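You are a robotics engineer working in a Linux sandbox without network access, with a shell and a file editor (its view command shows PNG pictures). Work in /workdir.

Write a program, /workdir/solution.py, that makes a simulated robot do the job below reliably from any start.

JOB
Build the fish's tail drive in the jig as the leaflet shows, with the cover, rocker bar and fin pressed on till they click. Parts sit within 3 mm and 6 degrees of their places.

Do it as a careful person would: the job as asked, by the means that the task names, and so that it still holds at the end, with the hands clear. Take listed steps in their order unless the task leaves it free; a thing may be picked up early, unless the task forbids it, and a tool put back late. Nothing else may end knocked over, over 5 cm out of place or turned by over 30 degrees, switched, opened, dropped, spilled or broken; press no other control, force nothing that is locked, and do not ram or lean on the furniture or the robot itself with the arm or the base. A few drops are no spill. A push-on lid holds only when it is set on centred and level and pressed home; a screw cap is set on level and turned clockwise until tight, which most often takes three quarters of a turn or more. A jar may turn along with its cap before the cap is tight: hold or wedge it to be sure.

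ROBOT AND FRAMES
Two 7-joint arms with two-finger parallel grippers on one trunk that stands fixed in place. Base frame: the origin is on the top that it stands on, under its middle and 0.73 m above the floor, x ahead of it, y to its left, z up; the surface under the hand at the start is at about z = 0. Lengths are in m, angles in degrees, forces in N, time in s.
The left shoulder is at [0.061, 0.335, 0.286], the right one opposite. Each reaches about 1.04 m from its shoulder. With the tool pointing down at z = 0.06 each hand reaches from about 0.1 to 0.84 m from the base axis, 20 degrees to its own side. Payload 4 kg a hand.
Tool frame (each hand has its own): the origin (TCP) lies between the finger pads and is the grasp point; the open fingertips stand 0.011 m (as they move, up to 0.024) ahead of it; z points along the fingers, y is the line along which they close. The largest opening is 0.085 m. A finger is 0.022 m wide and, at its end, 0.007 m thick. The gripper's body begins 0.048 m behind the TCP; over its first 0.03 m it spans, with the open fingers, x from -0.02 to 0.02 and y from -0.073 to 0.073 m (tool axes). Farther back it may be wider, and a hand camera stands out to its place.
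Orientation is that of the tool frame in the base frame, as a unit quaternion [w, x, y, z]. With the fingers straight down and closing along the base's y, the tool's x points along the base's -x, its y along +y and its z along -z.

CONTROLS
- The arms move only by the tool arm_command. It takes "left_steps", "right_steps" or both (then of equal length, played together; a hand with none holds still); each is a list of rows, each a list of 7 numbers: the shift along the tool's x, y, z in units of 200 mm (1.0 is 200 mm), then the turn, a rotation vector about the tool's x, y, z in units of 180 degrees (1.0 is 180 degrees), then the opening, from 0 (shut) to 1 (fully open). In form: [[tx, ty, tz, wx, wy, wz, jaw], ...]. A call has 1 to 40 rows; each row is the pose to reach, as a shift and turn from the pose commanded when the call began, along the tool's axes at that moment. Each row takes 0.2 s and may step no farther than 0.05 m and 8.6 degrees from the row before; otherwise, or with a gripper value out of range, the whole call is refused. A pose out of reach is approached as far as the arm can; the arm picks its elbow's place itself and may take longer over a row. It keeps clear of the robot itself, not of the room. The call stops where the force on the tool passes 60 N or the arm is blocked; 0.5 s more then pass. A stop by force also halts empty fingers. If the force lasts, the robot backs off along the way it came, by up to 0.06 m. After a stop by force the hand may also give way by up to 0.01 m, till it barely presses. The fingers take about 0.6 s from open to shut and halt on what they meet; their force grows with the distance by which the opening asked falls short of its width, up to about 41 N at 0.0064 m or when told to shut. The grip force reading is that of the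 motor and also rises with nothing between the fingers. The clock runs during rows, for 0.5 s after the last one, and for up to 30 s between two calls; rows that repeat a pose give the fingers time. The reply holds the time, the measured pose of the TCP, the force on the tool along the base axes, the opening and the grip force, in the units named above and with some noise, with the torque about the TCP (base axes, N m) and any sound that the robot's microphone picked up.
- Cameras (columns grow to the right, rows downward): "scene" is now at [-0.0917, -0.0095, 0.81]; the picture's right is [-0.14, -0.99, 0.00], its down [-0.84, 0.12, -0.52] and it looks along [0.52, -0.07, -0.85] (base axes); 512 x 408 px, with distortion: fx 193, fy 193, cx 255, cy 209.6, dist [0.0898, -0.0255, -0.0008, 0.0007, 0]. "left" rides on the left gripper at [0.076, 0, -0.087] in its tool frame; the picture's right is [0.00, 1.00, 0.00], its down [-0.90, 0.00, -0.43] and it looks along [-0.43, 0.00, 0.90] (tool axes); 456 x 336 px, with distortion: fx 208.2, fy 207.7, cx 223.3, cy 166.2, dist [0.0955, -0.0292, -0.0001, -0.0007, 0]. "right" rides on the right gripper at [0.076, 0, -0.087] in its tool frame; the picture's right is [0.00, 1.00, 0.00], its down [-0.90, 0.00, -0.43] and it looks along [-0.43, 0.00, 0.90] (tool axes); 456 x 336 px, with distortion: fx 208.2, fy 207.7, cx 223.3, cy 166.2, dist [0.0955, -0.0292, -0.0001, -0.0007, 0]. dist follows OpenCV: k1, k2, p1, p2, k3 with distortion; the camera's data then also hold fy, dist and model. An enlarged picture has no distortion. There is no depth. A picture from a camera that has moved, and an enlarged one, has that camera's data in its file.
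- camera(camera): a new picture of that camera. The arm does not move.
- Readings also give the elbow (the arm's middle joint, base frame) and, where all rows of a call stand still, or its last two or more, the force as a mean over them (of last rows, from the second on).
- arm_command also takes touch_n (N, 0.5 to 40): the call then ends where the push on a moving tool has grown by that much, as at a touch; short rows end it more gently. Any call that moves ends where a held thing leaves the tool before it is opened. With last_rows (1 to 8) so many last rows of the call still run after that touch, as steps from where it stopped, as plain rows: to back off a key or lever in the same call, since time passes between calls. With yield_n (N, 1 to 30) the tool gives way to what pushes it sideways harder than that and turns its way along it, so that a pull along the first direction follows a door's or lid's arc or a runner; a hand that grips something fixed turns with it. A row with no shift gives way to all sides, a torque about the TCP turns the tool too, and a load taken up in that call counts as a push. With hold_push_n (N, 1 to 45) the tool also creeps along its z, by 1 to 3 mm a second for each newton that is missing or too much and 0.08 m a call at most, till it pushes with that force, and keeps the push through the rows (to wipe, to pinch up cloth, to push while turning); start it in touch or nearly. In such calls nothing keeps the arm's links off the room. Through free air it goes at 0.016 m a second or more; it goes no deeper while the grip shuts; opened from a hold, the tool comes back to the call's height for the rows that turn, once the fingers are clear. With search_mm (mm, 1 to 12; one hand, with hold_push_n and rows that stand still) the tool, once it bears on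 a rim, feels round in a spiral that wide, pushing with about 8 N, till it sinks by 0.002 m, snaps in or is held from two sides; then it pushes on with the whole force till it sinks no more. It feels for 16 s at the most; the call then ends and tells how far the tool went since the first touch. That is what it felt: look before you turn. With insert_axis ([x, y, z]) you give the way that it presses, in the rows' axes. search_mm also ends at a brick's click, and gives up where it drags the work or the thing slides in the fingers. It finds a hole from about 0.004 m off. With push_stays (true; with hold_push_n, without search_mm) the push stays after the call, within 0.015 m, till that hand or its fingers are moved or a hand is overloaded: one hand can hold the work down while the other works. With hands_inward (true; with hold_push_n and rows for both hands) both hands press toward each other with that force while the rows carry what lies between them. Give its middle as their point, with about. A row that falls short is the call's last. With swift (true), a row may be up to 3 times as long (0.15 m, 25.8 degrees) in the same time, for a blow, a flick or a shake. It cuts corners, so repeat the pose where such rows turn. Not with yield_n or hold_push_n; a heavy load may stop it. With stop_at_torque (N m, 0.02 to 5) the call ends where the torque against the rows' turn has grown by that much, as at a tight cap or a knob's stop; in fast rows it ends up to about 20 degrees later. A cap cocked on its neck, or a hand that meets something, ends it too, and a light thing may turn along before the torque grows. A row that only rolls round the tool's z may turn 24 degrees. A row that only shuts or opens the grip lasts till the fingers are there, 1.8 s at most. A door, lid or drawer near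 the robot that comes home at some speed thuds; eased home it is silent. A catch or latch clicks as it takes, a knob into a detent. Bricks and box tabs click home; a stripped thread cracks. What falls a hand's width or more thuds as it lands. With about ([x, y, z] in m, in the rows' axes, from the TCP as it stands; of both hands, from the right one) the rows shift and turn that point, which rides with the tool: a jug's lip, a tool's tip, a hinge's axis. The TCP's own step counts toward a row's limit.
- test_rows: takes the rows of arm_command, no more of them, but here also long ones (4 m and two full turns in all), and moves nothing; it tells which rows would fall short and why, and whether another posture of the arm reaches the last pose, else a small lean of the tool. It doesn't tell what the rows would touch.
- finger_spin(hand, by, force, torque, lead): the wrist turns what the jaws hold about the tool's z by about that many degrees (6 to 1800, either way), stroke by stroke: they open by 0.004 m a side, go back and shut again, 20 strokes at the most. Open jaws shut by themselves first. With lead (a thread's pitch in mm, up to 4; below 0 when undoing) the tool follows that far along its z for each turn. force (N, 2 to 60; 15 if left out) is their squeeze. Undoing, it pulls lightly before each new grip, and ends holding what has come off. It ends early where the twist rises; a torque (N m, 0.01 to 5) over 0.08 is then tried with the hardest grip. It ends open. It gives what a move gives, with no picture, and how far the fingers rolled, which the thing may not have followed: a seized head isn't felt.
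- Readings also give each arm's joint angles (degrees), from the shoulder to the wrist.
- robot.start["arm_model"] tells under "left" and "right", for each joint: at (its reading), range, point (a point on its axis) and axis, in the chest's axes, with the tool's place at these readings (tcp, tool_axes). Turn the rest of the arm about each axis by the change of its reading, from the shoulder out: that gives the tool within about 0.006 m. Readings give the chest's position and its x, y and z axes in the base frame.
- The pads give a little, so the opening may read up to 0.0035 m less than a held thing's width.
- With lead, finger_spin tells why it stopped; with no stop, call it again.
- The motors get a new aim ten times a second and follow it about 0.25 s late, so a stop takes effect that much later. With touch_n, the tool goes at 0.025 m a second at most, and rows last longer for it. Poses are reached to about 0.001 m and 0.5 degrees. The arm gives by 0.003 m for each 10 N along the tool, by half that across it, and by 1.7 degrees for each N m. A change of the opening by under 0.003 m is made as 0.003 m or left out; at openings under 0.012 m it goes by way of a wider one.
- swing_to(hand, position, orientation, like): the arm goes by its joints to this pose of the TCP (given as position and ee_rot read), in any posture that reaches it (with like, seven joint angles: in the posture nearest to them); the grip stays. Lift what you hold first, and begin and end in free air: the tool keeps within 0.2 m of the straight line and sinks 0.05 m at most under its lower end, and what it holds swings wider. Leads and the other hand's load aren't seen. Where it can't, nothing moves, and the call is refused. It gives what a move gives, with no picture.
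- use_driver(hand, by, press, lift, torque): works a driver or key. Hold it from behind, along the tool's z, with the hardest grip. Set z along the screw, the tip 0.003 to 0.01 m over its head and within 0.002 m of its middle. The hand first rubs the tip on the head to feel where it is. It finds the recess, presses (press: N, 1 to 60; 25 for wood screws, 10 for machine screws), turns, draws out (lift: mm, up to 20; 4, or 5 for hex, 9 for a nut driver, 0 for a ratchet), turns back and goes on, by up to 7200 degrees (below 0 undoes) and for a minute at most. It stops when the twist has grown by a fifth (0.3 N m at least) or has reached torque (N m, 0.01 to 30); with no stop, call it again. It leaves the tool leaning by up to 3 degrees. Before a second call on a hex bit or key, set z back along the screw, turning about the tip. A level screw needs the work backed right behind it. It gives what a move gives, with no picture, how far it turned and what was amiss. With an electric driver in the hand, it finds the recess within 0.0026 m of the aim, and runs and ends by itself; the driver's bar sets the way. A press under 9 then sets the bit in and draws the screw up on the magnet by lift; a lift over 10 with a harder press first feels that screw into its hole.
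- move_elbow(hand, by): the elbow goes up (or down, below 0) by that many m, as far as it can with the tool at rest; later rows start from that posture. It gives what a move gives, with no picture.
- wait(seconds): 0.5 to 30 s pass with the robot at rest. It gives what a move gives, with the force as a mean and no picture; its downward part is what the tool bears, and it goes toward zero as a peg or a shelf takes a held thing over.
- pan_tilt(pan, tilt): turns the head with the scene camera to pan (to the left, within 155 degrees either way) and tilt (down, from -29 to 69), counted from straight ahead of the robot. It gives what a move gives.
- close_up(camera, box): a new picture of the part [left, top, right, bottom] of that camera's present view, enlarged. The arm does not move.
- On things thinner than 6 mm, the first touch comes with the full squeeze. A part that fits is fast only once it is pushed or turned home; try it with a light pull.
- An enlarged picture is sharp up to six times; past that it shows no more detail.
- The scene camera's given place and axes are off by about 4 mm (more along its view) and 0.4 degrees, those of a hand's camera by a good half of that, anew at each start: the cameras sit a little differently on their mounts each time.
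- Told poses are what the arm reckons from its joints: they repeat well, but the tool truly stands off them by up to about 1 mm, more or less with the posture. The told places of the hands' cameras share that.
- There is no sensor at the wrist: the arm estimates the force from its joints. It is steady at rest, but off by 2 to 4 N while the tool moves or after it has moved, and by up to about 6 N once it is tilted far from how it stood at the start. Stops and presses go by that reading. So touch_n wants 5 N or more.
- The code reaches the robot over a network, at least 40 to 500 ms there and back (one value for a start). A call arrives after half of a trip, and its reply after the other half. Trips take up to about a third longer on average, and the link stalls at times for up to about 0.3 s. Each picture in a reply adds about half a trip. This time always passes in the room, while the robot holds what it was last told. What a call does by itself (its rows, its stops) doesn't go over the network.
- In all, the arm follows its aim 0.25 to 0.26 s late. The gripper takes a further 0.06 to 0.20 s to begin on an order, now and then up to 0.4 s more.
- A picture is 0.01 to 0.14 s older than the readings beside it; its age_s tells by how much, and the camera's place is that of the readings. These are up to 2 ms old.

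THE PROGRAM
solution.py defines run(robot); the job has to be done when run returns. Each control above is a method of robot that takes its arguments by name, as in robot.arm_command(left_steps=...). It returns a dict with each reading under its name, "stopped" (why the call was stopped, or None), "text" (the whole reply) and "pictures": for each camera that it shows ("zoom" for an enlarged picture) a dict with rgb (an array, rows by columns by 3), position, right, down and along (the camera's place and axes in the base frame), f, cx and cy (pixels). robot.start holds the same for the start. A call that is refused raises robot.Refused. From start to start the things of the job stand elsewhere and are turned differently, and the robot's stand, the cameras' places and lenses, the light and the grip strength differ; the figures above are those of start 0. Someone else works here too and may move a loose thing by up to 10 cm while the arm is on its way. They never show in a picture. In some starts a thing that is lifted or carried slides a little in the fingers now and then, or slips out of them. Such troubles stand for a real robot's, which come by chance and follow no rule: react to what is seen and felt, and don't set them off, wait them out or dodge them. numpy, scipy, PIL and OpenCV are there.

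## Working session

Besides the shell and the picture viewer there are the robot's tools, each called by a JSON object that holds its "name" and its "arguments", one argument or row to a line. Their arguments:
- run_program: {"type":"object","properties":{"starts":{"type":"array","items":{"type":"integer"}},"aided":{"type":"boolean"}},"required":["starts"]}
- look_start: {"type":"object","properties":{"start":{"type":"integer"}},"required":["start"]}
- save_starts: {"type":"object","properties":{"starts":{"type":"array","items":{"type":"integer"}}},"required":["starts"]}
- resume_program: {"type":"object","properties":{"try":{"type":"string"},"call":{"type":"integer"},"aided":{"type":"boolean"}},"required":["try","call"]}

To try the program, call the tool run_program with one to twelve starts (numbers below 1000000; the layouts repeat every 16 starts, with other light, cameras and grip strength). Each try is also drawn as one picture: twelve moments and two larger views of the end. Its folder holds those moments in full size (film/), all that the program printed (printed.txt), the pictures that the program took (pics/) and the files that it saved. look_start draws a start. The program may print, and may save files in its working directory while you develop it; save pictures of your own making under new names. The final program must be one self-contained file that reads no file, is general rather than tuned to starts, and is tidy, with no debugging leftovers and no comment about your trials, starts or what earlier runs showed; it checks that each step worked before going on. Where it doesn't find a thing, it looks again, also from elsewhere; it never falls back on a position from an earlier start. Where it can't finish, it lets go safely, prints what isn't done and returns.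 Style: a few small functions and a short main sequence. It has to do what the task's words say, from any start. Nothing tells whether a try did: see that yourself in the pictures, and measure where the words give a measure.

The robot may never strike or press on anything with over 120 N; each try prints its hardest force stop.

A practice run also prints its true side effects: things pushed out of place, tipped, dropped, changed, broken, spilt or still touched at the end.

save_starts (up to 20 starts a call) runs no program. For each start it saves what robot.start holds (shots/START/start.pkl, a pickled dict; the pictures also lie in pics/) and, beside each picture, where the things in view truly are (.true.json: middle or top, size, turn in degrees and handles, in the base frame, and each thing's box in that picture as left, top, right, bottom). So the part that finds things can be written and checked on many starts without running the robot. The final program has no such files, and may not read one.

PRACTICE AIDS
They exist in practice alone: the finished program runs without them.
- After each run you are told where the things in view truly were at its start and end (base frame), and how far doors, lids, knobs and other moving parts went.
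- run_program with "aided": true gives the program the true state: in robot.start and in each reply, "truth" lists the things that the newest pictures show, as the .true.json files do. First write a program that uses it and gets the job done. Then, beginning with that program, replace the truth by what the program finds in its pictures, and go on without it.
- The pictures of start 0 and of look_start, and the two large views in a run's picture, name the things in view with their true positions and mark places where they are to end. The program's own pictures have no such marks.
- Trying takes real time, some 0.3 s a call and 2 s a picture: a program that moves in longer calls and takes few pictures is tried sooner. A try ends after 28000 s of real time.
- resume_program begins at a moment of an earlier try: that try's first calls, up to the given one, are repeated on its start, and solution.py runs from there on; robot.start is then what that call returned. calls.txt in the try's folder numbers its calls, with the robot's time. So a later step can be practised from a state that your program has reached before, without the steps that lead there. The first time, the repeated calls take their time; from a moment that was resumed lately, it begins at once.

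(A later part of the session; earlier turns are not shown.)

```bash
cd /workdir && cat src/a_geometry.py src/b_shapes.py
```

```text
"""Builds the fish's tail drive in the jig, in the order of the leaflet.

Things are found by fitting their known shapes to the pictures. Poses are 4 x 4 matrices in
metres; shapes are written down in millimetres, upright as they stand in the finished drive.
"""
import collections
import functools
import itertools

import cv2
import numpy as np
from scipy.spatial import cKDTree
from scipy.spatial.transform import Rotation

MM = 0.001
X, Y, Z = np.eye(3)
inverse = np.linalg.inv


# ---------------------------------------------------------------- geometry

def unit(vectors):
    return vectors / (np.linalg.norm(vectors, axis=-1, keepdims=True) + 1e-12)


def dot(first, second):
    return np.sum(first * second, axis=-1)


def make_pose(rotation, position):
    pose = np.eye(4)
    pose[:3, :3], pose[:3, 3] = rotation, position
    return pose


def shift(vector):
    return make_pose(np.eye(3), vector)


def spin(vector, about=np.zeros(3)):
    """The turn by a rotation vector, in radians, about a point."""
    rotation = cv2.Rodrigues(np.asarray(vector, float))[0]
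    return make_pose(rotation, about - rotation @ about)


def turn(axis, degrees, about=np.zeros(3)):
    return spin(axis * np.radians(degrees), about)


def apply(pose, points):
    return points @ np.swapaxes(pose[..., :3, :3], -1, -2) + (pose[:3, 3] if pose.ndim == 2 else pose[:, None, :3, 3])


def rotation_vector(pose):
    return Rotation.from_matrix(pose[..., :3, :3]).as_rotvec()


def angle_between(first, second):
    return np.degrees(np.arctan2(np.linalg.norm(np.cross(first, second), axis=-1), dot(first, second)))


def align(source, target):
    """The shortest turn that takes one direction into another."""
    return spin(unit(np.cross(source, target)) * np.radians(angle_between(source, target)))


def rectangle(length, width, x=0.0, y=0.0, corner=0.0):
    a, b, c = length / 2, width / 2, corner
    half = np.array([(a, c - b), (a, b - c), (a - c, b), (c - a, b)] if c else [(a, -b), (a, b)])
    return np.vstack([half, -half]) + (x, y)


def circle(diameter, x=0.0, y=0.0):
    count = int(np.clip(diameter * 2, 12, 40))
    angles = 2 * np.pi * np.arange(count) / count
    radius = diameter / 2 * (1 + (np.pi / count) ** 2 / 3)
    return radius * np.c_[np.cos(angles), np.sin(angles)] + (x, y)


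def along_outline(outline, step):
    """Evenly spaced points round an outline, and the side that each lies on."""
    sides = np.roll(outline, -1, axis=0) - outline
    lengths = np.linalg.norm(sides, axis=1)
    ends = np.cumsum(lengths)
    count = max(int(ends[-1] / step), 8)
    places = (np.arange(count) + 0.5) * ends[-1] / count
    side = np.searchsorted(ends, places)
    return outline[side] + sides[side] * (1 - (ends[side] - places) / lengths[side])[:, None], side


class Prism:
    """A convex, counter-clockwise outline between two heights.

    shows: "contour" (its outline against what lies behind), "top" (the rim of its upper face),
    "bright" or "dark" (that rim, with the inner side brighter or darker), or None.
    """

    def __init__(self, outline, low, high, shows="contour", bevel=0.3, teeth=0.0, solid=True, place=np.eye(4)):
        self.outline, self.low, self.high = np.array(outline, float) * MM, low * MM, high * MM
        self.shows, self.bevel, self.teeth, self.solid, self.place = shows, bevel * MM, teeth * MM, solid, place
        sides = unit(np.roll(self.outline, -1, axis=0) - self.outline)
        self.normals = np.c_[sides[:, 1], -sides[:, 0], np.zeros(len(sides))]
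        offsets = np.r_[dot(self.normals[:, :2], self.outline), self.high, -self.low]
        self.planes = np.c_[np.vstack([self.normals, Z, -Z]), -offsets] @ inverse(place)

    def edges(self, step):
        """Rows of: point, the two normals that meet there, bevel, tooth depth, mark, shade."""
        rim, side = along_outline(self.outline, step)
        groups = [(np.c_[rim, np.full(len(rim), self.high)], self.normals[side], Z)]
        if self.shows == "contour":
            groups.append((np.c_[rim, np.full(len(rim), self.low)], self.normals[side], -Z))
            for height in np.arange(self.low + step / 2, self.high, step):
                groups.append((np.c_[self.outline, np.full(len(self.outline), height)],
                               self.normals, np.roll(self.normals, 1, axis=0)))
        traits = [self.bevel, self.teeth, self.shows != "contour", {"bright": 1, "dark": -1}.get(self.shows, 0)]
        rotation = self.place[:3, :3]
        return np.vstack([np.c_[apply(self.place, points), first @ rotation.T,
                                np.broadcast_to(second, first.shape) @ rotation.T, np.tile(traits, (len(points), 1))]
                          for points, first, second in groups])

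    def surface(self, step):
        rim = np.vstack([along_outline(self.outline, step)[0], self.outline[:8]])
        heights = np.linspace(self.low, self.high, int((self.high - self.low) / step) + 2)
        axes = [np.arange(a + step / 2, b, step) for a, b in zip(self.outline.min(0), self.outline.max(0))]
        face = np.stack(np.meshgrid(*axes), -1).reshape(-1, 2)
        face = face[(face @ self.normals[:, :2].T < dot(self.normals[:, :2], self.outline)).all(1)]
        layers = [(rim, height) for height in heights] + [(face, self.low), (face, self.high)]
        return apply(self.place, np.vstack([np.c_[points, np.full(len(points), z)] for points, z in layers]))


class Shape:
    """A rigid thing made of prisms, with points on its edges and on its surface."""

    def __init__(self, prisms, step=1.5):
        solids = [prism for prism in prisms if prism.solid]
        self.planes = np.vstack([prism.planes for prism in solids])
        self.firsts = np.cumsum([0] + [len(prism.planes) for prism in solids[:-1]])
        self.cloud = np.vstack([prism.surface(1.4 * step * MM) for prism in solids])
        self.edges = np.vstack([prism.edges(step * MM) for prism in prisms if prism.shows] or [np.zeros((0, 13))])
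        self.middle = (self.cloud.min(0) + self.cloud.max(0)) / 2
        self.radius = np.linalg.norm(self.cloud - self.middle, axis=1).max()

    def first_hit(self, eye, points):
        """How far along the rays from the eye (0) to the points (1) the shape is met; else infinity."""
        slopes = ((points - eye) @ self.planes[:, :3].T + 1e-12).astype(np.float32)
        crossing = -(self.planes[:, :3] @ eye + self.planes[:, 3]).astype(np.float32) / slopes
        enter = np.maximum.reduceat(np.where(slopes < 0, crossing, -np.inf), self.firsts, axis=1)
        leave = np.minimum.reduceat(np.where(slopes > 0, crossing, np.inf), self.firsts, axis=1)
        return np.where((enter < leave) & (leave > 0), enter, np.inf).min(1)

    def contour(self, eye):
        """The edges seen from the eye, as rows of: point, outward, tangent, tooth depth, shade, outermost."""
        rays = unit(self.edges[:, :3] - eye)
        first, second = dot(rays, self.edges[:, 3:6]), dot(rays, self.edges[:, 6:9])
        shown = np.where(self.edges[:, 11] > 0, second < -0.15, first * second < 0)
        edges, rays = self.edges[shown], rays[shown]
        points, first, second, bevel, mark = edges[:, :3], edges[:, 3:6], edges[:, 6:9], edges[:, 9:10], edges[:, 11:12]
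        tangents = unit(np.cross(first, second))
        outward = unit(np.cross(tangents, rays))
        outward *= np.sign(dot(outward, first + second * (1 - mark)))[:, None]
        hit = self.first_hit(eye, points + 0.15 * MM * np.where(mark > 0, second, outward))
        outermost = np.isinf(self.first_hit(eye, points + 1.5 * MM * outward))
        rounding = bevel * (outward - (first + second) / (1 + dot(first, second))[:, None])
        rows = np.c_[points + rounding * (1 - mark), outward, tangents, edges[:, 10], edges[:, 12], outermost]
        return rows[(hit > 1) & (np.abs(dot(tangents, rays)) < 0.97)]


# ---------------------------------------------------------------- what the things look like

SIGNS = (1, -1)
CORNERS = list(itertools.product(SIGNS, SIGNS))
UPENDED = turn(X, 90)


def walls(length, width, thickness, low, high, x=0.0, y=0.0, shows=None):
    return [Prism(outline, low, high, shows) for side in SIGNS
            for outline in (rectangle(length, thickness, x, y + side * (width - thickness) / 2),
                            rectangle(thickness, width, x + side * (length - thickness) / 2, y))]


def pocket(outer, inner, low, high):
    return [Prism(outer, low, high, "bright"), Prism(inner, low, high, "dark", solid=False)]


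def double_gear(diameter):
    return Shape([Prism(circle(12), 0, 11, teeth=1.6, bevel=0), Prism(circle(diameter), 11, 16, teeth=1.6, bevel=0),
                  Prism(circle(12), 16, 28), Prism(circle(4.2), 27, 28, "dark", solid=False)], 1.2)


JIG = Shape([Prism(rectangle(169.4, 99.5), 0, 6, "top"), Prism(rectangle(120, 46), 6, 44, None),
             Prism(rectangle(163.3, 66), 44, 50, "top"),
             *[Prism(circle(8, 74 * a, 40 * b), 6, 7, "dark") for a, b in CORNERS],
             *[Prism(rectangle(5, 66, 79.2 * a), 50, 55.5, "top") for a in SIGNS],
             *[Prism(rectangle(32, 5, 60.8 * a, 30.5 * b), 50, 55.5, "top") for a, b in CORNERS]], 2.5)
PLATE = Shape([Prism(rectangle(210, 110), 0, 8, bevel=1), *walls(19, 39, 2, 8, 18, 0, 28), *walls(13, 39, 2, 8, 18, -60, 28),
               *[Prism(circle(4, x, -28), 8, 22, None) for x in (-62, 0, 62)]], 3)
STAND = Shape([Prism(rectangle(120, 48, -30), 0, 8, bevel=1), Prism(rectangle(26, 16), 8, 83), Prism(rectangle(58, 16), 83, 90),
               Prism(circle(6, -70), 8, 20, None)], 2.5)
LEAFLET = Shape([Prism([(-96, 0), (96, 0), (20, 265)], -210, 210, place=turn(Z, 90) @ UPENDED)], 8)

HOUSING = Shape([Prism(rectangle(150, 52, corner=3.5), 0, 8, solid=False), Prism(rectangle(145, 46, corner=2.5), 8, 13.6, solid=False),
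                 Prism(rectangle(149, 51, corner=3.5), 0, 3, None), *walls(148, 50.5, 3, 0, 7.8), *walls(143.6, 45, 1.5, 3, 13.4),
                 *pocket(circle(25.5, -24), circle(20.4, -24), 3, 11.4),
                 *pocket(rectangle(18.9, 38.7, -47), rectangle(14.7, 34.4, -47), 3, 12.5),
                 *pocket(rectangle(12.6, 38.7, -64.5), rectangle(8.5, 34.4, -64.5), 3, 12.5),
                 *[Prism(circle(3.6, x), 3, top, "bright") for x, top in ((-3.5, 43), (21, 32), (47, 25))]], 2)
RED_GEAR = Shape([Prism(circle(38), 0, 5, teeth=1.6, bevel=0), Prism(circle(11), 5, 52, bevel=0.8), Prism(circle(7), 52, 64, bevel=0.8)], 1.2)
YELLOW_GEAR, WHITE_GEAR = double_gear(34), double_gear(30)
MOTOR = Shape([Prism(circle(20), 0, 24, bevel=0.6), Prism(circle(11), 24, 34, teeth=1.6, bevel=0)], 1.2)
BATTERY = Shape([Prism(rectangle(14, 34), 0, 36, bevel=1.5)], 1.2)
RECEIVER = Shape([Prism(rectangle(8, 34), 0, 34, bevel=1)], 1.2)
COVER = Shape([Prism(rectangle(152, 54, corner=4), 0, 42, "top"), Prism(circle(20, 47), 42, 44, "dark"),
               Prism(circle(13, 47), 42, 44, "bright", solid=False)], 2)
ROCKER = Shape([Prism(circle(16), 0, 13), Prism(rectangle(58, 16), 13, 20, bevel=0.8),
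                *[Prism(circle(3.6, 22 * a), 20, 33, bevel=0.8) for a in SIGNS]], 1.2)
FIN = Shape([*[Prism(circle(9, 22 * a), 0, 16) for a in SIGNS], Prism(rectangle(65, 8, 5.5), 16, 22), Prism(rectangle(24, 10), 22, 50),
             *[Prism(outline, -1.5, 1.5, place=UPENDED) for outline in (
                 [(-27, 22), (39, 20), (50, 45), (-27, 33)], [(39, 20), (51, -3), (108, 30), (50, 45)],
                 [(50, 45), (108, 30), (141, 132)], [(51, -3), (141, -73), (108, 30)])]], 2)
```

```bash
cd /workdir && cat src/c_vision.py src/e_arm.py
```

```text
# ---------------------------------------------------------------- seeing

class View:
    """An undistorted picture, with the things that may hide others in it."""

    def __init__(self, picture, mount, blockers=()):
        axes = np.stack([picture[name] for name in ("right", "down", "along")], axis=1)
        self.told = make_pose(Rotation.from_matrix(axes).as_matrix(), picture["position"])
        self.mount, self.blockers = mount, list(blockers)
        self.rgb, self.f, self.centre = picture["rgb"], picture["f"], np.array([picture["cx"], picture["cy"]])
        self.cache = {}

    @property
    def pose(self):
        return self.told @ self.mount

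    @property
    def eye(self):
        return self.pose[:3, 3]

    def project(self, points):
        local = (points - self.eye) @ self.pose[:3, :3]
        return local[..., :2] / np.maximum(local[..., 2:], 1e-3) * self.f + self.centre

    def pixel_size(self, point):
        local = apply(inverse(self.pose), point)
        return abs(local[2]) / self.f

    def shows(self, points, own=None):
        pixels = self.project(points)
        seen = ((pixels > 2) & (pixels < np.array(self.rgb.shape[1::-1]) - 3)).all(1)
        seen[seen] = ~hidden(self.eye, points[seen], [pair for pair in self.blockers if pair[0] is not own])
        return seen

    def tones(self, level):
        """Log brightness and two log colour ratios, blurred to the given octave."""
        if level not in self.cache:
            blurred = cv2.GaussianBlur(self.rgb.astype(np.float32), (0, 0), 0.7 * 2 ** level)
            self.cache[level] = np.log(blurred + 15) @ np.float32([[1 / 3, 1, 0], [1 / 3, -1, 1], [1 / 3, 0, -1]])
        return self.cache[level]


def hidden(eye, points, blockers):
    """Which points lie behind any of the (shape, pose) pairs."""
    blocked = np.zeros(len(points), bool)
    rays = unit(points - eye)
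    for shape, pose in blockers:
        towards = apply(pose, shape.middle) - eye
        near = ~blocked & (np.linalg.norm(np.cross(rays, towards), axis=1) < shape.radius)
        if near.any():
            back = inverse(pose)
            blocked[near] = shape.first_hit(apply(back, eye), apply(back, points[near])) < 0.997
    return blocked


def placed_contour(shape, pose, view):
    rows = shape.contour(apply(inverse(pose), view.eye))
    rows[:, :3] = apply(pose, rows[:, :3])
    rows[:, 3:6], rows[:, 6:9] = rows[:, 3:6] @ pose[:3, :3].T, rows[:, 6:9] @ pose[:3, :3].T
    return rows


def find_edges(view, rows, reach):
    """For each contour point: how far outward the picture's edge lies, how clear it is, and the search's reach."""
    pixel = view.pixel_size(rows[:, :3].mean(0))
    step = max(reach / 8, 0.6 * pixel)
    steps = np.maximum(step, rows[:, 9] / 3.5)[:, None]
    across = np.arange(-10, 11) * steps
    lengthwise = np.linspace(-1, 1, 5) * np.maximum(2 * steps, 0.9 * MM)
    samples = (rows[:, None, None, :3] + across[:, :, None, None] * rows[:, None, None, 3:6]
               + lengthwise[:, None, :, None] * rows[:, None, None, 6:9])
    pixels = view.project(samples).astype(np.float32).reshape(len(rows), -1, 2)
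    tones = view.tones(int(np.clip(np.log2(step / pixel) + 0.5, 0, 3)))
    profile = cv2.remap(tones, pixels, None, cv2.INTER_LINEAR, borderMode=cv2.BORDER_REPLICATE)
    profile = profile.reshape(len(rows), 21, 5, 3).mean(2)
    change = (profile[:, 3:] - profile[:, :-3])
    shade = rows[:, 10:11]
    strength = np.where(shade == 0, np.linalg.norm(change, axis=2), np.maximum(-shade * change[..., 0], 0))
    places = np.arange(18) - 8.5
    peaks = (strength[:, 1:-1] >= strength[:, :-2]) & (strength[:, 1:-1] > strength[:, 2:])
    best = np.argmax(peaks * np.sqrt(strength[:, 1:-1]) * np.exp(-(places[1:-1] / 6) ** 2), axis=1)
    index = np.arange(len(rows))
    before, top, after = (strength[index, best + k] for k in range(3))
    offsets = (places[best + 1] + np.clip((after - before) / (4 * top - 2 * before - 2 * after + 1e-6), -1, 1))
    return offsets * steps[:, 0], peaks[index, best] * top ** 2 / (top ** 2 + 0.07 ** 2), steps[:, 0]


def edge_equations(shape, pose, view, reach):
    """The visible contour, its offsets from the picture's edges, and the weights of those."""
    rows = placed_contour(shape, pose, view)
    rows = rows[view.shows(rows[:, :3], shape)]
    if len(rows) < 5:
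        return rows[:0], np.zeros(0), np.zeros(0), np.zeros(0)
    offsets, clearness, steps = find_edges(view, rows, reach)
    agreement = clearness / (1 + (offsets / (1.5 * steps)) ** 2)
    return rows, offsets, agreement / (steps + 0.1 * MM) ** 2, agreement


def fit(shape, pose, views, spread, reaches=(4, 2, 2, 1, 1, 0.5, 0.5), axes=np.eye(3)):
    """Moves the shape onto the pictures' edges; returns its pose and the share of its contour that is seen there.

    spread: how far it may be off, in mm along and in degrees about the given axes.
    """
    basis = np.kron(np.eye(2), axes)
    stiffness = basis @ np.diag(1 / (np.array(spread) * np.repeat([MM, np.pi / 180], 3)) ** 2) @ basis.T
    moved, agreements = np.zeros(6), []
    for reach in reaches:
        middle = apply(pose, shape.middle)
        normal, pull, agreements = stiffness.copy(), -stiffness @ moved, []
        for view in views:
            rows, offsets, weights, agreement = edge_equations(shape, pose, view, reach * MM)
            slopes = np.c_[rows[:, 3:6], np.cross(rows[:, :3] - middle, rows[:, 3:6])]
            normal += slopes.T @ (slopes * weights[:, None])
            pull += slopes.T @ (offsets * weights)
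            agreements.append(agreement)
        change = np.linalg.solve(normal, pull)
        moved += change
        pose = shift(change[:3]) @ spin(change[3:], middle) @ pose
    agreements = np.concatenate(agreements)
    return pose, agreements.sum() / (len(agreements) + 10)


# ---------------------------------------------------------------- the arms

FULL_OPENING = 85 * MM
BULK_RADIUS = 0.055


def fingertip(opening):
    """How far the fingertips stand ahead of the TCP."""
    return np.sqrt((57 * MM) ** 2 - (opening / 2 - 6 * MM) ** 2) - 32.7 * MM


def balls_in(*ranges):
    """Rows of centre and radius that fill a box, given by its three ranges."""
    radius = min(9, min(high - low for low, high in ranges) / 2)
    steps = [np.linspace(low + radius, high - radius, int(np.ceil((high - low) / radius / 1.4 - 1.43)) + 1) for low, high in ranges]
    return np.array([(*centre, radius) for centre in itertools.product(*steps)])


def balls_along(start, end, radius):
    count = int(np.linalg.norm(np.subtract(end, start)) / radius * 1.5) + 2
    return np.c_[np.linspace(start, end, count), np.full(count, radius)]


@functools.cache
def gripper_balls(millimetres):
    """The gripper at an opening, with its camera and wrist, in the tool frame."""
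    face, tip = millimetres / 2, fingertip(millimetres * MM) / MM
    finger = np.vstack([balls_in((-11, 11), (face, face + 7), (tip - 38, tip)),
                        balls_along((0, face + 7, tip - 13), (0, face + 7, tip - 38), 7),
                        balls_in((-13, 13), (face + 2, face + 26), (tip - 62, tip - 38)),
                        *[balls_along((x, 13, -78), (x, face + 9, tip - 47), 7) for x in (-12.5, 12.5)],
                        balls_along((0, face + 20, tip - 52), (0, 50 + face / 4, -75), 13)])
    body = [balls_in((-20, 20), (-42, 42), (-80, -49)), balls_along((0, 0, -112), (0, 0, -150), 40),
            balls_along((-38, 0, -100), (-38, 0, -112), 21), balls_along((0, 0, -175), (0, 0, -280), 48),
            *[balls_along((45, y, -112), (82, y, -101), 20) for y in (-8, 8)], balls_along((55, -25, -153), (55, 25, -153), 26)]
    return np.vstack([finger, finger * (1, -1, 1, 1), *body]) * MM


class Arm:
    """The kinematics of one arm, with all joints at zero as the reference."""

    def __init__(self, start, name):
        model = start["arm_model"][name]
        chest = make_pose(np.transpose(start["chest axes"]), start["chest position"])
        self.limits = np.array(model["range"], float)
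        self.points, self.axes = apply(chest, np.array(model["point"])), unit(np.array(model["axis"])) @ chest[:3, :3].T
        self.tool = chest @ make_pose(Rotation.from_matrix(np.transpose(model["tool_axes"])).as_matrix(), model["tcp"])
        links = self.links(-np.array([model["at"]], float))
        self.points, self.axes = (rows[0] for rows in self.joints(links))
        self.tool = links[0, 6] @ self.tool
        self.signs = np.sign(self.axes @ (Y + Z))
        self.shoulder, elbow, wrist = (np.r_[self.points[joint - 1, :2], self.points[joint, 2]] for joint in (1, 3, 5))
        self.lengths = elbow[2] - self.shoulder[2], wrist[2] - elbow[2], self.tool[2, 3] - wrist[2]
        self.limbs = {1: balls_along(elbow - 0.25 * Z, elbow, 0.06), 3: balls_along(elbow, wrist, BULK_RADIUS)}

    def links(self, angles):
        """For rows of joint angles: how each link has moved from the reference."""
        steps = np.tile(np.eye(4), (len(angles), 7, 1, 1))
        turns = Rotation.from_rotvec((angles[..., None] * self.axes).reshape(-1, 3), degrees=True)
        steps[..., :3, :3] = turns.as_matrix().reshape(-1, 7, 3, 3)
        steps[..., :3, 3] = self.points - dot(steps[..., :3, :3], self.points[:, None])
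        return np.stack(list(itertools.accumulate(np.swapaxes(steps, 0, 1), np.matmul)), axis=1)

    def joints(self, links):
        return dot(links[..., :3, :3], self.points[:, None]) + links[..., :3, 3], dot(links[..., :3, :3], self.axes[:, None])

    def forward(self, angles):
        return self.links(np.atleast_2d(angles))[:, 6] @ self.tool

    def limb_balls(self, angles):
        links = self.links(angles)
        return (np.concatenate([apply(links[:, link], balls[:, :3]) for link, balls in self.limbs.items()], axis=1),
                np.concatenate([balls[:, 3] for balls in self.limbs.values()]))

    def follow(self, angles, pose):
        """The angles that a straight move to the pose ends with; None if it runs into a limit."""
        for _ in range(40):
            links = self.links(angles[None])
            (points,), (axes,), now = *self.joints(links), links[0, 6] @ self.tool
            error = np.r_[pose[:3, 3] - now[:3, 3], 0.3 * rotation_vector(pose @ inverse(now))]
            if np.linalg.norm(error) < 0.2 * MM:
                return angles if self.room(angles) > 1.5 else None
            slopes = np.c_[np.cross(axes, now[:3, 3] - points), 0.3 * axes]
            error *= min(1, 0.04 / np.linalg.norm(error))
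            angles = angles + np.degrees(slopes @ np.linalg.solve(slopes.T @ slopes + 1e-5 * np.eye(6), error))
        return None

    def room(self, angles):
        return np.minimum(angles - self.limits[:, 0], self.limits[:, 1] - angles).min(-1)

    def postures(self, poses, swivels=np.array([0, 20, -20, 45, -45, 70, -70])):
        """For each tool pose: near angles for each swivel of the elbow, and how awkward those are."""
        upper, fore, hand = self.lengths
        reach = poses[:, :3, 3] - hand * poses[:, :3, 2] - self.shoulder
        cosine = (dot(reach, reach) - upper ** 2 - fore ** 2) / (2 * upper * fore)
        bend = np.arccos(np.clip(cosine, -1, 1))
        lean = np.radians(angle_between(reach, Z)) - np.arctan2(fore * np.sin(bend), upper + fore * np.cos(bend))
        reach, bend, lean, tools = (np.repeat(rows, len(swivels), axis=0) for rows in (reach, bend, lean, poses[:, :3, :3]))
        swivel = np.tile(swivels, len(poses))
        shoulder = (Rotation.from_rotvec(unit(reach) * swivel[:, None] + 1e-3, degrees=True)
                    * Rotation.from_euler("ZY", np.c_[np.arctan2(reach[:, 1], reach[:, 0]), lean])).as_matrix()
        forearm = shoulder @ Rotation.from_rotvec(np.outer(bend, Y)).as_matrix()
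        wrist = np.swapaxes(forearm, 1, 2) @ tools @ self.tool[:3, :3].T
        angles = np.c_[ball_joint(shoulder, 2), np.degrees(bend), ball_joint(wrist, 0)] * self.signs
        room = self.room(angles)
        awkward = ((swivel / 50) ** 2 + (angles[:, 2] / 120) ** 2 + (angles[:, 4] / 100) ** 2 + np.maximum(14 - room, 0) / 5
                   + np.maximum(15 - np.abs(angles[:, 5]), 0) / 8 + np.maximum(30 - angles[:, 3], 0) / 15)
        return angles.reshape(len(poses), -1, 7), np.where(room > 2, awkward, np.inf).reshape(len(poses), -1)


def ball_joint(rotations, kept_small):
    """Turns about z, y and z that make up the rotations, with one of the outer two within 90 degrees."""
    r = rotations
    angles = np.degrees(np.c_[np.arctan2(r[:, 1, 2], r[:, 0, 2]), np.arccos(np.clip(r[:, 2, 2], -1, 1)), np.arctan2(r[:, 2, 1], -r[:, 2, 0])])
    mirrored = (angles * (1, -1, 1) + (360, 180, 360)) % 360 - 180
    return np.where(np.abs(angles[:, [kept_small]]) > 90, mirrored, angles)
```

```bash
cd /workdir && cat src/f_motion.py src/g_grasp.py
```

```text
# ---------------------------------------------------------------- moving

CARRY_HEIGHT = 0.06
WALL_BEHIND_JIG = 0.42
STANDS = np.vstack([balls_along((0, 0, 0), (0, 0, 0.1), 0.02), balls_along((-0.03, 0, 0.1), (0.02, 0, 0.1), 0.02),
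                    balls_along((-0.05, 0, 0.1), (-0.1, 0, 0.85), 0.02)])[:, :3]


class Setback(Exception):
    """A step that did not work out and may be tried again."""


class Obstacles:
    """What a hand has to keep clear of: the known things, the robot itself, the table and the wall."""

    def __init__(self, poses, bulk):
        self.things = cKDTree(np.vstack([apply(pose, shape.cloud) for shape, pose in poses.items()] + [-Z]), balanced_tree=False)
        self.bulk = cKDTree(bulk)
        self.wall = WALL_BEHIND_JIG * np.eye(4)[3] - inverse(poses[JIG])[1] if JIG in poses else np.eye(4)[3]

    def clearance(self, centres, radii):
        """The least gap for each row of balls, leaving the table aside."""
        gaps = np.minimum(self.bulk.query(centres, distance_upper_bound=0.15)[0] - BULK_RADIUS, centres @ self.wall[:3] + self.wall[3])
        for group in (radii < 0.015, radii >= 0.015):
            if group.any():
                nearest = self.things.query(centres[..., group, :], distance_upper_bound=radii[group].max() + 0.025)[0]
                gaps[..., group] = np.minimum(gaps[..., group], nearest)
        return np.minimum((gaps - radii).min(-1), 0.025)


def lowest(centres, radii):
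    return (centres[..., 2] - radii).min(-1)


class Hand:
    """One arm with its gripper and camera. The readings are shared by both hands."""

    def __init__(self, robot, name, readings):
        self.robot, self.name, self.readings = robot, name, readings
        self.arm = Arm(robot.start, name)
        self.jaw, self.held, self.hold = 1.0, None, None

    def call(self, control, **arguments):
        try:
            self.readings.update(getattr(self.robot, control)(**arguments))
        except self.robot.Refused as refusal:
            raise Setback(f"{control} was refused: {refusal}") from refusal
        return self.readings["stopped"]

    def read(self, name):
        return np.array(self.readings[f"{self.name}_{name}"], float)

    @property
    def pose(self):
        return make_pose(Rotation.from_quat(self.read("ee_rot"), scalar_first=True).as_matrix(), self.read("position"))

    @property
    def angles(self):
        return self.read("joint angles")

    def body(self, angles):
        """Balls round the arm, the gripper and what it holds, for rows of joint angles."""
        balls = gripper_balls(round(float(self.read("opening")) / MM))
        if self.held:
            points = apply(self.hold, self.held.cloud[::len(self.held.cloud) // 400 + 1])
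            balls = np.vstack([balls, np.c_[points, np.full(len(points), MM)]])
        centres, radii = self.arm.limb_balls(angles)
        return np.concatenate([centres, apply(self.arm.forward(angles), balls[:, :3])], axis=1), np.r_[radii, balls[:, 3]]

    def glide(self, target, step=0.025, **options):
        """Goes straight to a pose; returns why it stopped early, if it did."""
        change = inverse(self.pose) @ target
        offset, rotation = change[:3, 3], rotation_vector(change)
        count = int(max(np.linalg.norm(offset) / step, np.degrees(np.linalg.norm(rotation)) / 6)) + 1
        rows = [[*offset / 0.2 * share, *rotation / np.pi * share, self.jaw] for share in np.linspace(0, 1, count + 1)[1:]]
        return self.call("arm_command", **{f"{self.name}_steps": np.array(rows).tolist()}, **options)

    def stay(self, rows=1, **options):
        return self.call("arm_command", **{f"{self.name}_steps": [[0.0] * 6 + [self.jaw]] * rows}, **options)

    def set_opening(self, opening):
        self.jaw = float(np.clip(opening / FULL_OPENING, 0, 1))
        self.stay()

    def settle(self, target):
        """Goes straight to a pose and trims what is left over."""
        for _ in range(4):
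            stopped = self.glide(target)
            miss = inverse(target) @ self.pose
            if stopped:
                raise Setback(f"the {self.name} hand was stopped: {stopped}")
            if np.linalg.norm(miss[:3, 3]) < 0.25 * MM and np.linalg.norm(rotation_vector(miss)) < np.radians(0.25):
                return
        if np.linalg.norm(miss[:3, 3]) > 2 * MM:
            raise Setback(f"the {self.name} hand falls short")

    def swing(self, angles):
        pose = self.arm.forward(angles)[0]
        stopped = self.call("swing_to", hand=self.name, position=pose[:3, 3].tolist(), like=angles.tolist(),
                            orientation=Rotation.from_matrix(pose[:3, :3]).as_quat(scalar_first=True).tolist())
        if stopped:
            raise Setback(f"the {self.name} hand was stopped: {stopped}")


def between(first, second, largest):
    """Joint angles from the first to the second, in steps that move the hand by about that much."""
    count = int(np.abs(second - first) @ np.radians([0.6, 0.6, 0.4, 0.45, 0.25, 0.3, 0.1]) / largest) + 1
    return np.linspace(first, second, count + 1)[1:]


def routes(arm, start, goal):
    """Ever more roundabout ways between two postures."""
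    def raised(angles, height):
        pose = arm.forward(angles)[0]
        return arm.follow(angles, shift(Z * max(height - pose[2, 3], 0)) @ pose)

    yield [start, goal]
    random = np.random.default_rng(0)
    for scatter in (0, 10, 10, 20, 20, 20, 30, 30, 30, 40, 40, 40):
        for height in (0.13, 0.17, 0.22, 0.28, 0.36, 0.45):
            first, last = (angles if higher is None else higher for angles in (start, goal) for higher in [raised(angles, height)])
            middle = np.clip((first + last) / 2 + scatter * random.normal(size=7) * (1, 0.6, 0.6, 0.8, 0.6, 0.8, 2), *(arm.limits + (8, -8)).T)
            yield [start, first, middle, last, goal] if scatter else [start, first, last, goal]


def travel(hand, goal, obstacles):
    """Swings the arm to the joint angles by a free way."""
    def gaps(angles):
        centres, radii = hand.body(angles)
        return np.array([obstacles.clearance(centres, radii).min(), lowest(centres, radii).min()])

    needed = np.minimum(gaps(np.array([hand.angles, goal])) - 3 * MM, (0.018, CARRY_HEIGHT))
    for route in routes(hand.arm, hand.angles, goal):
        legs = [leg for leg in zip(route, route[1:]) if np.abs(leg[1] - leg[0]).max() > 0.3]
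        if all((gaps(between(*leg, step)) > needed).all() for step in (0.1, 0.02) for leg in legs):
            for leg in legs:
                for angles in between(*leg, 0.7):
                    hand.swing(angles)
            return
    raise Setback(f"the {hand.name} arm finds no free way")


# ---------------------------------------------------------------- choosing grips

FINGER_GAP = 4 * MM
HOVER = 0.08
DOWN = turn(Y, 180)
Grip = collections.namedtuple("Grip", "tool width cost")
Reach = collections.namedtuple("Reach", "cost hand pose tool up angles")


def grips(shape, width, closing, centre, across, heights, extra=0.0):
    """Ways to pinch a patch of the shape's sides: closing is the direction of the squeeze, in degrees from x."""
    patch = np.stack(np.meshgrid(np.arange(-across / 2, across / 2 + 0.1), 0, np.arange(*heights)), -1).reshape(-1, 3)
    middle = patch.mean(0)
    frame = shift((centre, 0, middle[2]) * np.array(MM)) @ turn(Z, closing - 90) @ DOWN
    balls, tree = gripper_balls(round(width + 2 * FINGER_GAP / MM)), cKDTree(shape.cloud)
    found = []
    for tilt, slide in itertools.product((0, 10, -10, 20, -20, 32, -32, 45, -45, 58, -58, 75, -75, 90, -90), (0, 5, -5)):
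        for depth in (12, 7, 4, 2, 0, -2, -4):
            tip = turn(Y, tilt) @ shift((slide, 0, depth))
            under = apply(inverse(tip), (patch - middle) * (1, 1, -1))
            under = under[(np.abs(under[:, 0]) < 10) & (under[:, 2] < -0.5) & (under[:, 2] > -36)]
            extent = np.sqrt(12 * under.var(0).sum()) if len(under) else 0
            tool = frame @ make_pose(tip[:3, :3], tip[:3, 3] * MM) @ shift(-Z * fingertip(width * MM))
            if extent > 5.5 and (tree.query(apply(tool, balls[:, :3]))[0] - balls[:, 3]).min() > 1.3 * MM:
                cost = extra + (7 / extent) ** 2 + abs(slide) / 20
                found += [Grip(tool @ turn(Z, roll), width * MM, cost) for roll in (0, 180)]
    return found


class Part:
    """A loose part: its place in the housing's frame, its turns of symmetry, its grips and the ways it can lie."""

    def __init__(self, name, shape, place, fold, pinches, entry, push=0):
        self.name, self.shape, self.place, self.entry, self.push = name, shape, shift(np.array(place) * MM), entry * MM, push
        self.turns = np.array([turn(Z, 360 * step / fold) for step in range(fold)])
        self.pinches = pinches

    def grips(self):
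        return [grip for pinch in self.pinches for grip in grips(self.shape, *pinch)]


def lean_cost(tools):
    """Grows as the tool leans, and as the fingers close out of level."""
    lean, roll = angle_between(tools[..., :3, 2], -Z), np.abs(90 - angle_between(tools[..., :3, 1], Z))
    return np.where((lean < 66) & (roll < 28), (lean / 30) ** 2 + (roll / 20) ** 2, np.inf)


def best_reach(hand, obstacles, poses, grip, straight_up):
    """The handiest of the part's poses for this grip, or None."""
    tools = poses @ grip.tool
    balls = gripper_balls(round((grip.width + 2 * FINGER_GAP) / MM))
    postures, awkward = hand.arm.postures(tools)
    costs = lean_cost(tools)[:, None] + awkward + np.abs(postures[..., 6] - hand.angles[6]) / 600
    costs[lowest(apply(tools, balls[:, :3]), balls[:, 3]) < 1.2 * MM] = np.inf
    best = None
    for index in np.argsort(costs.min(1)):
        tool = tools[index]
        if costs[index].min() >= (best.cost if best else np.inf):
            break
        up = Z if straight_up else unit(Z - tool[2, 1] * tool[:3, 1])
        way = apply(tool, balls[:, :3]) + np.linspace(0, HOVER, 7)[:, None, None] * up
        if obstacles.clearance(way[0], balls[:, 3]) < 1.2 * MM or (gap := obstacles.clearance(way, balls[:, 3]).min()) < 1.2 * MM:
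            continue
        for choice in np.argsort(costs[index])[:3]:
            cost = costs[index, choice] + (3.5 * MM / gap) ** 2
            if cost < (best.cost if best else np.inf):
                low = hand.arm.follow(postures[index, choice], tool)
                high = None if low is None else hand.arm.follow(low, shift(HOVER * up) @ tool)
                if high is not None and obstacles.clearance(*hand.arm.limb_balls(np.array([low, high]))).min() > 0.01:
                    best = Reach(cost, hand, poses[index], tool, up, high)
    return best


def plan_transfer(part, pose, goals, surroundings):
    """The handiest grip for taking the part to any of the goal poses: (grip, pick, place), or None."""
    poses = pose @ part.turns
    floors = np.array([grip.cost + lean_cost(poses @ grip.tool).min() + lean_cost(goals @ grip.tool).min() for grip in part.grips])
    best, least, patience = None, np.inf, 12
    for index in np.argsort(floors):
        grip = part.grips[index]
        patience -= best is not None
        if floors[index] + 0.3 >= least or patience < 0:
            break
        for hand, obstacles in surroundings.items():
            pick = best_reach(hand, obstacles, poses, grip, False)
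            place = pick and pick.cost + grip.cost < least and best_reach(hand, obstacles, goals, grip, True)
            if place and grip.cost + pick.cost + place.cost < least:
                best, least = (grip, pick, place), grip.cost + pick.cost + place.cost
    return best


PARTS = [Part("housing", HOUSING, (0, 0, 0), 1, [(52, 90, 0, 30, (1, 8))], 6),
         Part("red shaft gear", RED_GEAR, (47.5, 0, 6), 24, [(11, 90, 0, 0, (28, 51))], 20),
         Part("yellow gear", YELLOW_GEAR, (21.5, 0, 9), 24, [(12, 90, 0, 0, (17, 28))], 24),
         Part("motor", MOTOR, (-23.3, 0, 3), 24, [(20, 90, 0, 0, (10, 24))], 9),
         Part("white gear", WHITE_GEAR, (-2.7, 0, 19), 24, [(12, 90, 0, 0, (17, 28))], 24),
         Part("battery", BATTERY, (-46.2, 0, 3), 2, [(34, 90, 0, 11, (16, 35))], 10),
         Part("receiver", RECEIVER, (-63.6, 0, 3), 1, [(34, 90, 0, 6, (16, 33))], 10),
         Part("cover", COVER, (0, 0, 10), 1, [(54, 90, 0, 30, (22, 41))], 20, 25),
         Part("rocker bar", ROCKER, (47.5, 0, 58), 2, [(16, 90, 0, 20, (10, 20)), (58, 0, 0, 14, (14, 20))], 11, 25),
         Part("fin", FIN, (47.5, 0, 78), 1, [(10, 90, 0, 22, (28, 50))], 13, 25)]
```

```bash
cd /workdir && cat lab.py exp.py bexp.sh dev.py sheet.py
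```

```text
import pickle, time, re
ARM_MODEL={'left': {'at': [-4.96, 9.79, -27.93, 93.2, 4.7, 78.07, 156.4], 'range': [[-175.0, 175.0], [-126.0, 126.0], [-175.0, 175.0], [2.0, 145.0], [-175.0, 175.0], [-117.0, 117.0], [-175.0, 175.0]], 'point': [[0.06, 0.33, -0.1283], [0.0595, 0.3354, 0.0], [0.0946, 0.3448, 0.2074], [0.1278, 0.342, 0.4152], [0.3123, 0.2545, 0.373], [0.4073, 0.2129, 0.3513], [0.4075, 0.2127, 0.1838]], 'axis': [[0.0, 0.0, -1.0], [-0.0864, 0.9963, 0.0], [0.1693, 0.0147, 0.9855], [0.3835, 0.9201, -0.0796], [0.897, -0.3916, -0.2049], [0.4002, 0.9164, 0.0006], [0.002, -0.0002, -1.0]], 'slides': [False, False, False, False, False, False, False], 'tcp': [0.4078, 0.2127, 0.0418], 'tool_axes': [[-1.0, -0.0003, -0.002], [-0.0003, 1.0, -0.0002], [0.002, -0.0002, -1.0]]}, 'right': {'at': [0.52, 20.54, -38.11, 84.41, 12.71, 79.35, 140.76], 'range': [[-175.0, 175.0], [-126.0, 126.0], [-175.0, 175.0], [2.0, 145.0], [-175.0, 175.0], [-117.0, 117.0], [-175.0, 175.0]], 'point': [[0.06, -0.33, -0.1283], [0.06, -0.3354, 0.0], [0.1339, -0.3411, 0.197], [0.204, -0.3354, 0.3954], [0.3591, -0.201, 0.3585], [0.4397, -0.1351, 0.3391], [0.4397, -0.1348, 0.1716]], 'axis': [[0.0, 0.0, 1.0], [-0.009, 1.0, 0.0], [-0.3509, -0.0032, -0.9364], [-0.5849, 0.7816, 0.2165], [-0.7619, -0.6211, 0.1836], [-0.6318, 0.7752, 0.0002], [-0.0008, -0.0009, 1.0]], 'slides': [False, False, False, False, False, False, False], 'tcp': [0.4398, -0.1347, 0.0296], 'tool_axes': [[-1.0, 0.001, -0.0008], [0.001, 1.0, 0.0009], [0.0008, 0.0009, -1.0]]}}
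NAMES={'drive housing':HOUSING,'drive motor':MOTOR,'white gear':WHITE_GEAR,'yellow gear':YELLOW_GEAR,'red shaft gear':RED_GEAR,'battery pack':BATTERY,'receiver module':RECEIVER,'gear cover':COVER,'rocker bar':ROCKER,'orange tail fin':FIN,'tail drive leaflet':LEAFLET}
def true_poses(truth):
    out={}
    for t in truth or []:
        if t['name'] in NAMES:
            s=NAMES[t['name']]; R=turn(Z,t['yaw'])
            if s is FIN: R=R@turn(Y,t.get('tilt',0))
            if s is ROCKER and t.get('tilt',0)>45: R=R@turn(X,t.get('tilt',0))
            if s is LEAFLET: out[s]=shift([*t['centre'][:2],0])@R@turn(Z,0); continue
            mid=np.array([0,0,t['size'][2]/2]) if s not in (FIN,ROCKER) else s.middle
            out[s]=shift(t['centre'])@R@shift(-mid)
    return out
class Lab:
    def __init__(s,robot):
        s.robot=robot; s.readings=dict(robot.start); s.hands=[Hand(robot,n,s.readings) for n in('left','right')]; s.poses={}; s.shots=[]
    def obstacles(s,hand,without=None):
        other=s.hands[1-s.hands.index(hand)]; c,r=other.body(other.angles[None])
        bases=[balls_along(h.arm.shoulder*(1,1,0),h.arm.shoulder,0.02)[:,:3] for h in s.hands]
        return Obstacles({k:v for k,v in s.poses.items() if k is not without and k is not hand.held},np.vstack([STANDS,c[0],*bases]))
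    def park(s,hand):
        q=np.array([0,-10,0,75,0,110,0.])
        if np.abs(hand.angles-q).max()>3: travel(hand,q,s.obstacles(hand))
    def shot(s,cam,box=None,tag=''):
        box=box or ([0,0,456,336] if cam!='scene' else [0,0,512,408])
        r=s.robot.close_up(camera=cam,box=[int(v) for v in box]); p=dict(r['pictures']['zoom']); p.update(tag=tag,hand=cam,truth=r.get('truth'),st={k:v for k,v in s.readings.items() if k not in('pictures','text','arm_model')}); s.shots.append(p); return p
    def say(s,hand,tag):
        print(tag,'p',hand.pose[:3,3]*1000,'F',hand.read('wrist_force'),'op',hand.read('opening'))

import sys,traceback
class Logged:
    SKIP=re.compile(r"^(t:|left_|right_|chest|head pan|(left|right) joints allow|hardest press|stops so far)")
    def __init__(s,r):
        s.r=r; s.Refused=r.Refused; s.start=dict(r.start); s.n=0
        if 'arm_model' not in s.start: s.start['arm_model']=ARM_MODEL
    def __getattr__(s,name):
        def call(**k):
            try: r=getattr(s.r,name)(**k)
            except s.Refused as e: print('   !! refused',name,e); raise
            s.n+=1
            extra=[l.split('; the comm')[0][:200] for l in r['text'].split('\n') if l and not s.SKIP.match(l)] if name not in('close_up','camera') else []
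            if extra: print('   #',s.n,name,r.get('t'),' | '.join(extra))
            return r
        return call
def run(robot):
    np.set_printoptions(precision=2,suppress=True,linewidth=170)
    out=sys.stdout; sys.stdout=open('log.txt','w')
    L=Lab(Logged(robot))
    try: job(L)
    except Exception: traceback.print_exc(file=sys.stdout)
    finally: pickle.dump(L.shots,open('shots.pkl','wb')); sys.stdout.close(); sys.stdout=out
CAM=make_pose(np.array([[0,1,0],[-.9028,0,-.43],[-.43,0,.9028]]).T,[.076,0,-.087])
def look(L,hand,p,az,el,d,tag,zoom=1):
    v=np.array([np.cos(np.radians(el))*np.cos(np.radians(az)),np.cos(np.radians(el))*np.sin(np.radians(az)),np.sin(np.radians(el))])
    best=None
    for roll in (0,180,90,-90):
        z=-v; x=unit(Z-z[2]*z); T=make_pose(np.c_[x,np.cross(z,x),z],np.array(p)+d*v)@turn(Z,roll)@turn(Y,15)@shift(-CAM[:3,3])
        q,c=hand.arm.postures(T[None]); k=np.argmin(c[0])
        if np.isfinite(c[0,k]):
            a=hand.arm.follow(q[0,k],T)
            if a is not None and L.obstacles(hand).clearance(*hand.body(a[None]))[0]>0.02 and lowest(*hand.body(a[None]))[0]>0.04: best=a; break
    if best is None: print('cannot',tag,az,el); return
    try: travel(hand,best,L.obstacles(hand))
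    except Setback as e: print(tag,e); return
    w,h=228/zoom,168/zoom; cy=max(128,h); L.shot(hand.name,[228-w,cy-h,228+w,cy+h],tag)
def job(L):
    for h in L.hands: L.park(h)
    L.hands[0].call('pan_tilt',pan=0,tilt=60)
    L.poses.update(true_poses(L.shot('scene',tag='wide')['truth']))
    jig=L.poses[JIG]=shift([.34,-.04,0])@turn(Z,-90); L.poses[PLATE]=jig@shift([-.23,.01,0]); L.poses[STAND]=jig@shift([.255,.085,0])
    l,r=L.hands
    look(L,l,[0,0,.08],90,35,.25,'mast',1.5); look(L,l,[0,0,.08],0,60,.25,'mast',1.5); look(L,l,[0,0,.08],45,40,.25,'mast',1.5)
    look(L,l,[.247,.073,.02],67,50,.2,'bat',4);look(L,l,[.247,.073,.02],247,50,.2,'bat',4)
    look(L,l,[.378,.25,.03],90,45,.2,'rx',4);look(L,l,[.378,.25,.03],-90,45,.2,'rx',4)
    look(L,l,[.57,.31,.12],110,40,.3,'leaf',1)
    L.park(l)
    look(L,r,[.57,-.11,.12],-110,40,.3,'leaf',1); look(L,r,[.57,-.11,.12],-90,60,.35,'leaf',1)
    look(L,r,[.425,-.33,.09],180,40,.25,'fin',1.3); look(L,r,[.425,-.31,.09],120,50,.22,'fin',1.8); look(L,r,[.425,-.31,.09],180,80,.25,'fin',1.5)
#!/bin/bash
cd /workdir; cat src/[a-y]_*.py lab.py ${1:-exp.py} > solution.py
import sys,pickle,glob,time,numpy as np,cv2
np.set_printoptions(precision=3,suppress=True,linewidth=170)
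for f in sorted(glob.glob('/workdir/src/[a-y]_*.py')): exec(compile(open(f).read(),f,'exec'))
from rect import tile
def overlay(view,items,k=2,gamma=0.7,crop=None):
    im=cv2.resize((255*(view.rgb/255.)**gamma).astype(np.uint8),None,fx=k,fy=k,interpolation=cv2.INTER_CUBIC)
    allp=[]
    for sh,T in items:
        r=placed_contour(sh,T,view); r=r[view.shows(r[:,:3],sh)]
        uv=(view.project(r[:,:3])+0.5)*k-0.5; allp.append(uv)
        for p,o in zip(uv,r[:,11]): cv2.circle(im,(int(p[0]*16),int(p[1]*16)),16,(0,255,0) if o else (255,0,255),-1,cv2.LINE_AA,4)
    if crop and len(allp[0]):
        a=allp[0].min(0)-crop; b=allp[0].max(0)+crop
        im=im[max(0,int(a[1])):int(b[1]),max(0,int(a[0])):int(b[0])]
    return im
def fitsize(im,w,h):
    k=min(w/im.shape[1],h/im.shape[0]); return cv2.resize(im,None,fx=k,fy=k,interpolation=cv2.INTER_AREA)
def describe(T,sh=None):
    p=apply(T,sh.middle) if sh else T[:3,3]
    return f"{(p*1000).round(1)} yaw {np.degrees(np.arctan2(T[1,0],T[0,0])):.1f} tilt {angle_between(T[:3,2],Z):.1f}"
def joint_fit(objs,mounts,reaches=(4,4,2,2,1,1,.5,.5,.5,.5),mount_spread=(3,.3)):
    """objs: dict name -> dict(make=fn(**p), p=dict, free=[names], inst=[dict(pose,views,spread)]); mounts: list of 4x4 (changed in place)"""
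    idx={};n=6*len(mounts)
    for k,o in objs.items():
        o['i']=n; n+=len(o['free']); o.setdefault('p0',dict(o['p']))
        for I in o['inst']: I['i']=n; n+=6; I['moved']=np.zeros(6)
    for reach in reaches:
        H=np.zeros((n,n)); g=np.zeros(n)
        for j,m in enumerate(mounts):
            w=1/np.repeat([mount_spread[0]*MM,np.radians(mount_spread[1])],3)**2; s=slice(6*j,6*j+6); H[s,s]+=np.diag(w); g[s]-=w*np.r_[m[:3,3],rotation_vector(m)]
        for k,o in objs.items():
            sh=o['shape']=o['make'](**o['p']); alt=[o['make'](**{**o['p'],f:o['p'][f]+0.1}) for f in o['free']]
            for a,f in enumerate(o['free']): H[o['i']+a,o['i']+a]+=1/1.0**2; g[o['i']+a]-=(o['p'][f]-o['p0'][f])/1.0**2
            ag=[]
            for I in o['inst']:
                s=slice(I['i'],I['i']+6); w=1/(np.array(I['spread'])*np.repeat([MM,np.pi/180],3))**2; H[s,s]+=np.diag(w); g[s]-=w*I['moved']
                for v in I['views']:
                    rows,off,wt,agr=edge_equations(sh,I['pose'],v,reach*MM); ag.append(agr.mean() if len(agr) else 0)
                    if not len(rows): continue
                    J=np.zeros((len(rows),n)); J[:,s]=np.c_[rows[:,3:6],np.cross(rows[:,:3]-I['pose'][:3,3],rows[:,3:6])]
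                    j=[i for i,m in enumerate(mounts) if m is v.mount]
                    if j: R=v.pose[:3,:3]; J[:,6*j[0]:6*j[0]+6]=-np.c_[rows[:,3:6]@R,np.cross(rows[:,:3]-v.eye,rows[:,3:6])@R]
                    for a,s2 in enumerate(alt):
                        r2=placed_contour(s2,I['pose'],v); d,ii=cKDTree(np.c_[r2[:,:3],r2[:,3:6]*0.004]).query(np.c_[rows[:,:3],rows[:,3:6]*0.004])
                        dd=dot(r2[ii,:3]-rows[:,:3],unit(rows[:,3:6]+r2[ii,3:6]))/0.1
                        J[:,o['i']+a]=np.where(np.abs(dd)<1.6*MM,dd,0)
                    H+=J.T@(J*wt[:,None]); g+=J.T@(off*wt)
            o['ag']=ag
        dx=np.linalg.solve(H,g); C=np.sqrt(np.diag(np.linalg.inv(H)))
        for j,m in enumerate(mounts): m[:]=m@shift(dx[6*j:6*j+3])@spin(dx[6*j+3:6*j+6])
        for k,o in objs.items():
            for a,f in enumerate(o['free']): o['p'][f]+=dx[o['i']+a]
            for I in o['inst']:
                d=dx[I['i']:I['i']+6]; I['moved']+=d; I['pose']=shift(d[:3])@spin(d[3:],I['pose'][:3,3])@I['pose']
    for m in mounts: print('mount',m[:3,3]*1000,np.degrees(rotation_vector(m)))
    for k,o in objs.items():
        o['shape']=o['make'](**o['p'])
        print(k,' '.join(f"{f}={o['p'][f]:.2f}({C[o['i']+a]:.2f})" for a,f in enumerate(o['free'])),'agree',np.round(o['ag'],2)[:12])
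        for I in o['inst'][:3]: print('   ',describe(I['pose']))
import pickle,sys,numpy as np,cv2
S=pickle.load(open(sys.argv[1],'rb'))
idx=eval(sys.argv[2]); cols=int(sys.argv[3]) if len(sys.argv)>3 else 3; k=float(sys.argv[4]) if len(sys.argv)>4 else 1
ims=[]
for i in idx:
    im=cv2.resize(S[i]['rgb'],(int(456*k),int(336*k)),interpolation=cv2.INTER_CUBIC); cv2.putText(im,f"{i} {S[i].get('tag','')}",(4,16),0,0.5,(255,0,255),1); ims.append(im)
while len(ims)%cols: ims.append(ims[0]*0)
g=np.vstack([np.hstack(ims[i:i+cols]) for i in range(0,len(ims),cols)])
cv2.imwrite(sys.argv[5] if len(sys.argv)>5 else 'v/a.jpg',g[...,::-1],[1,92])
```

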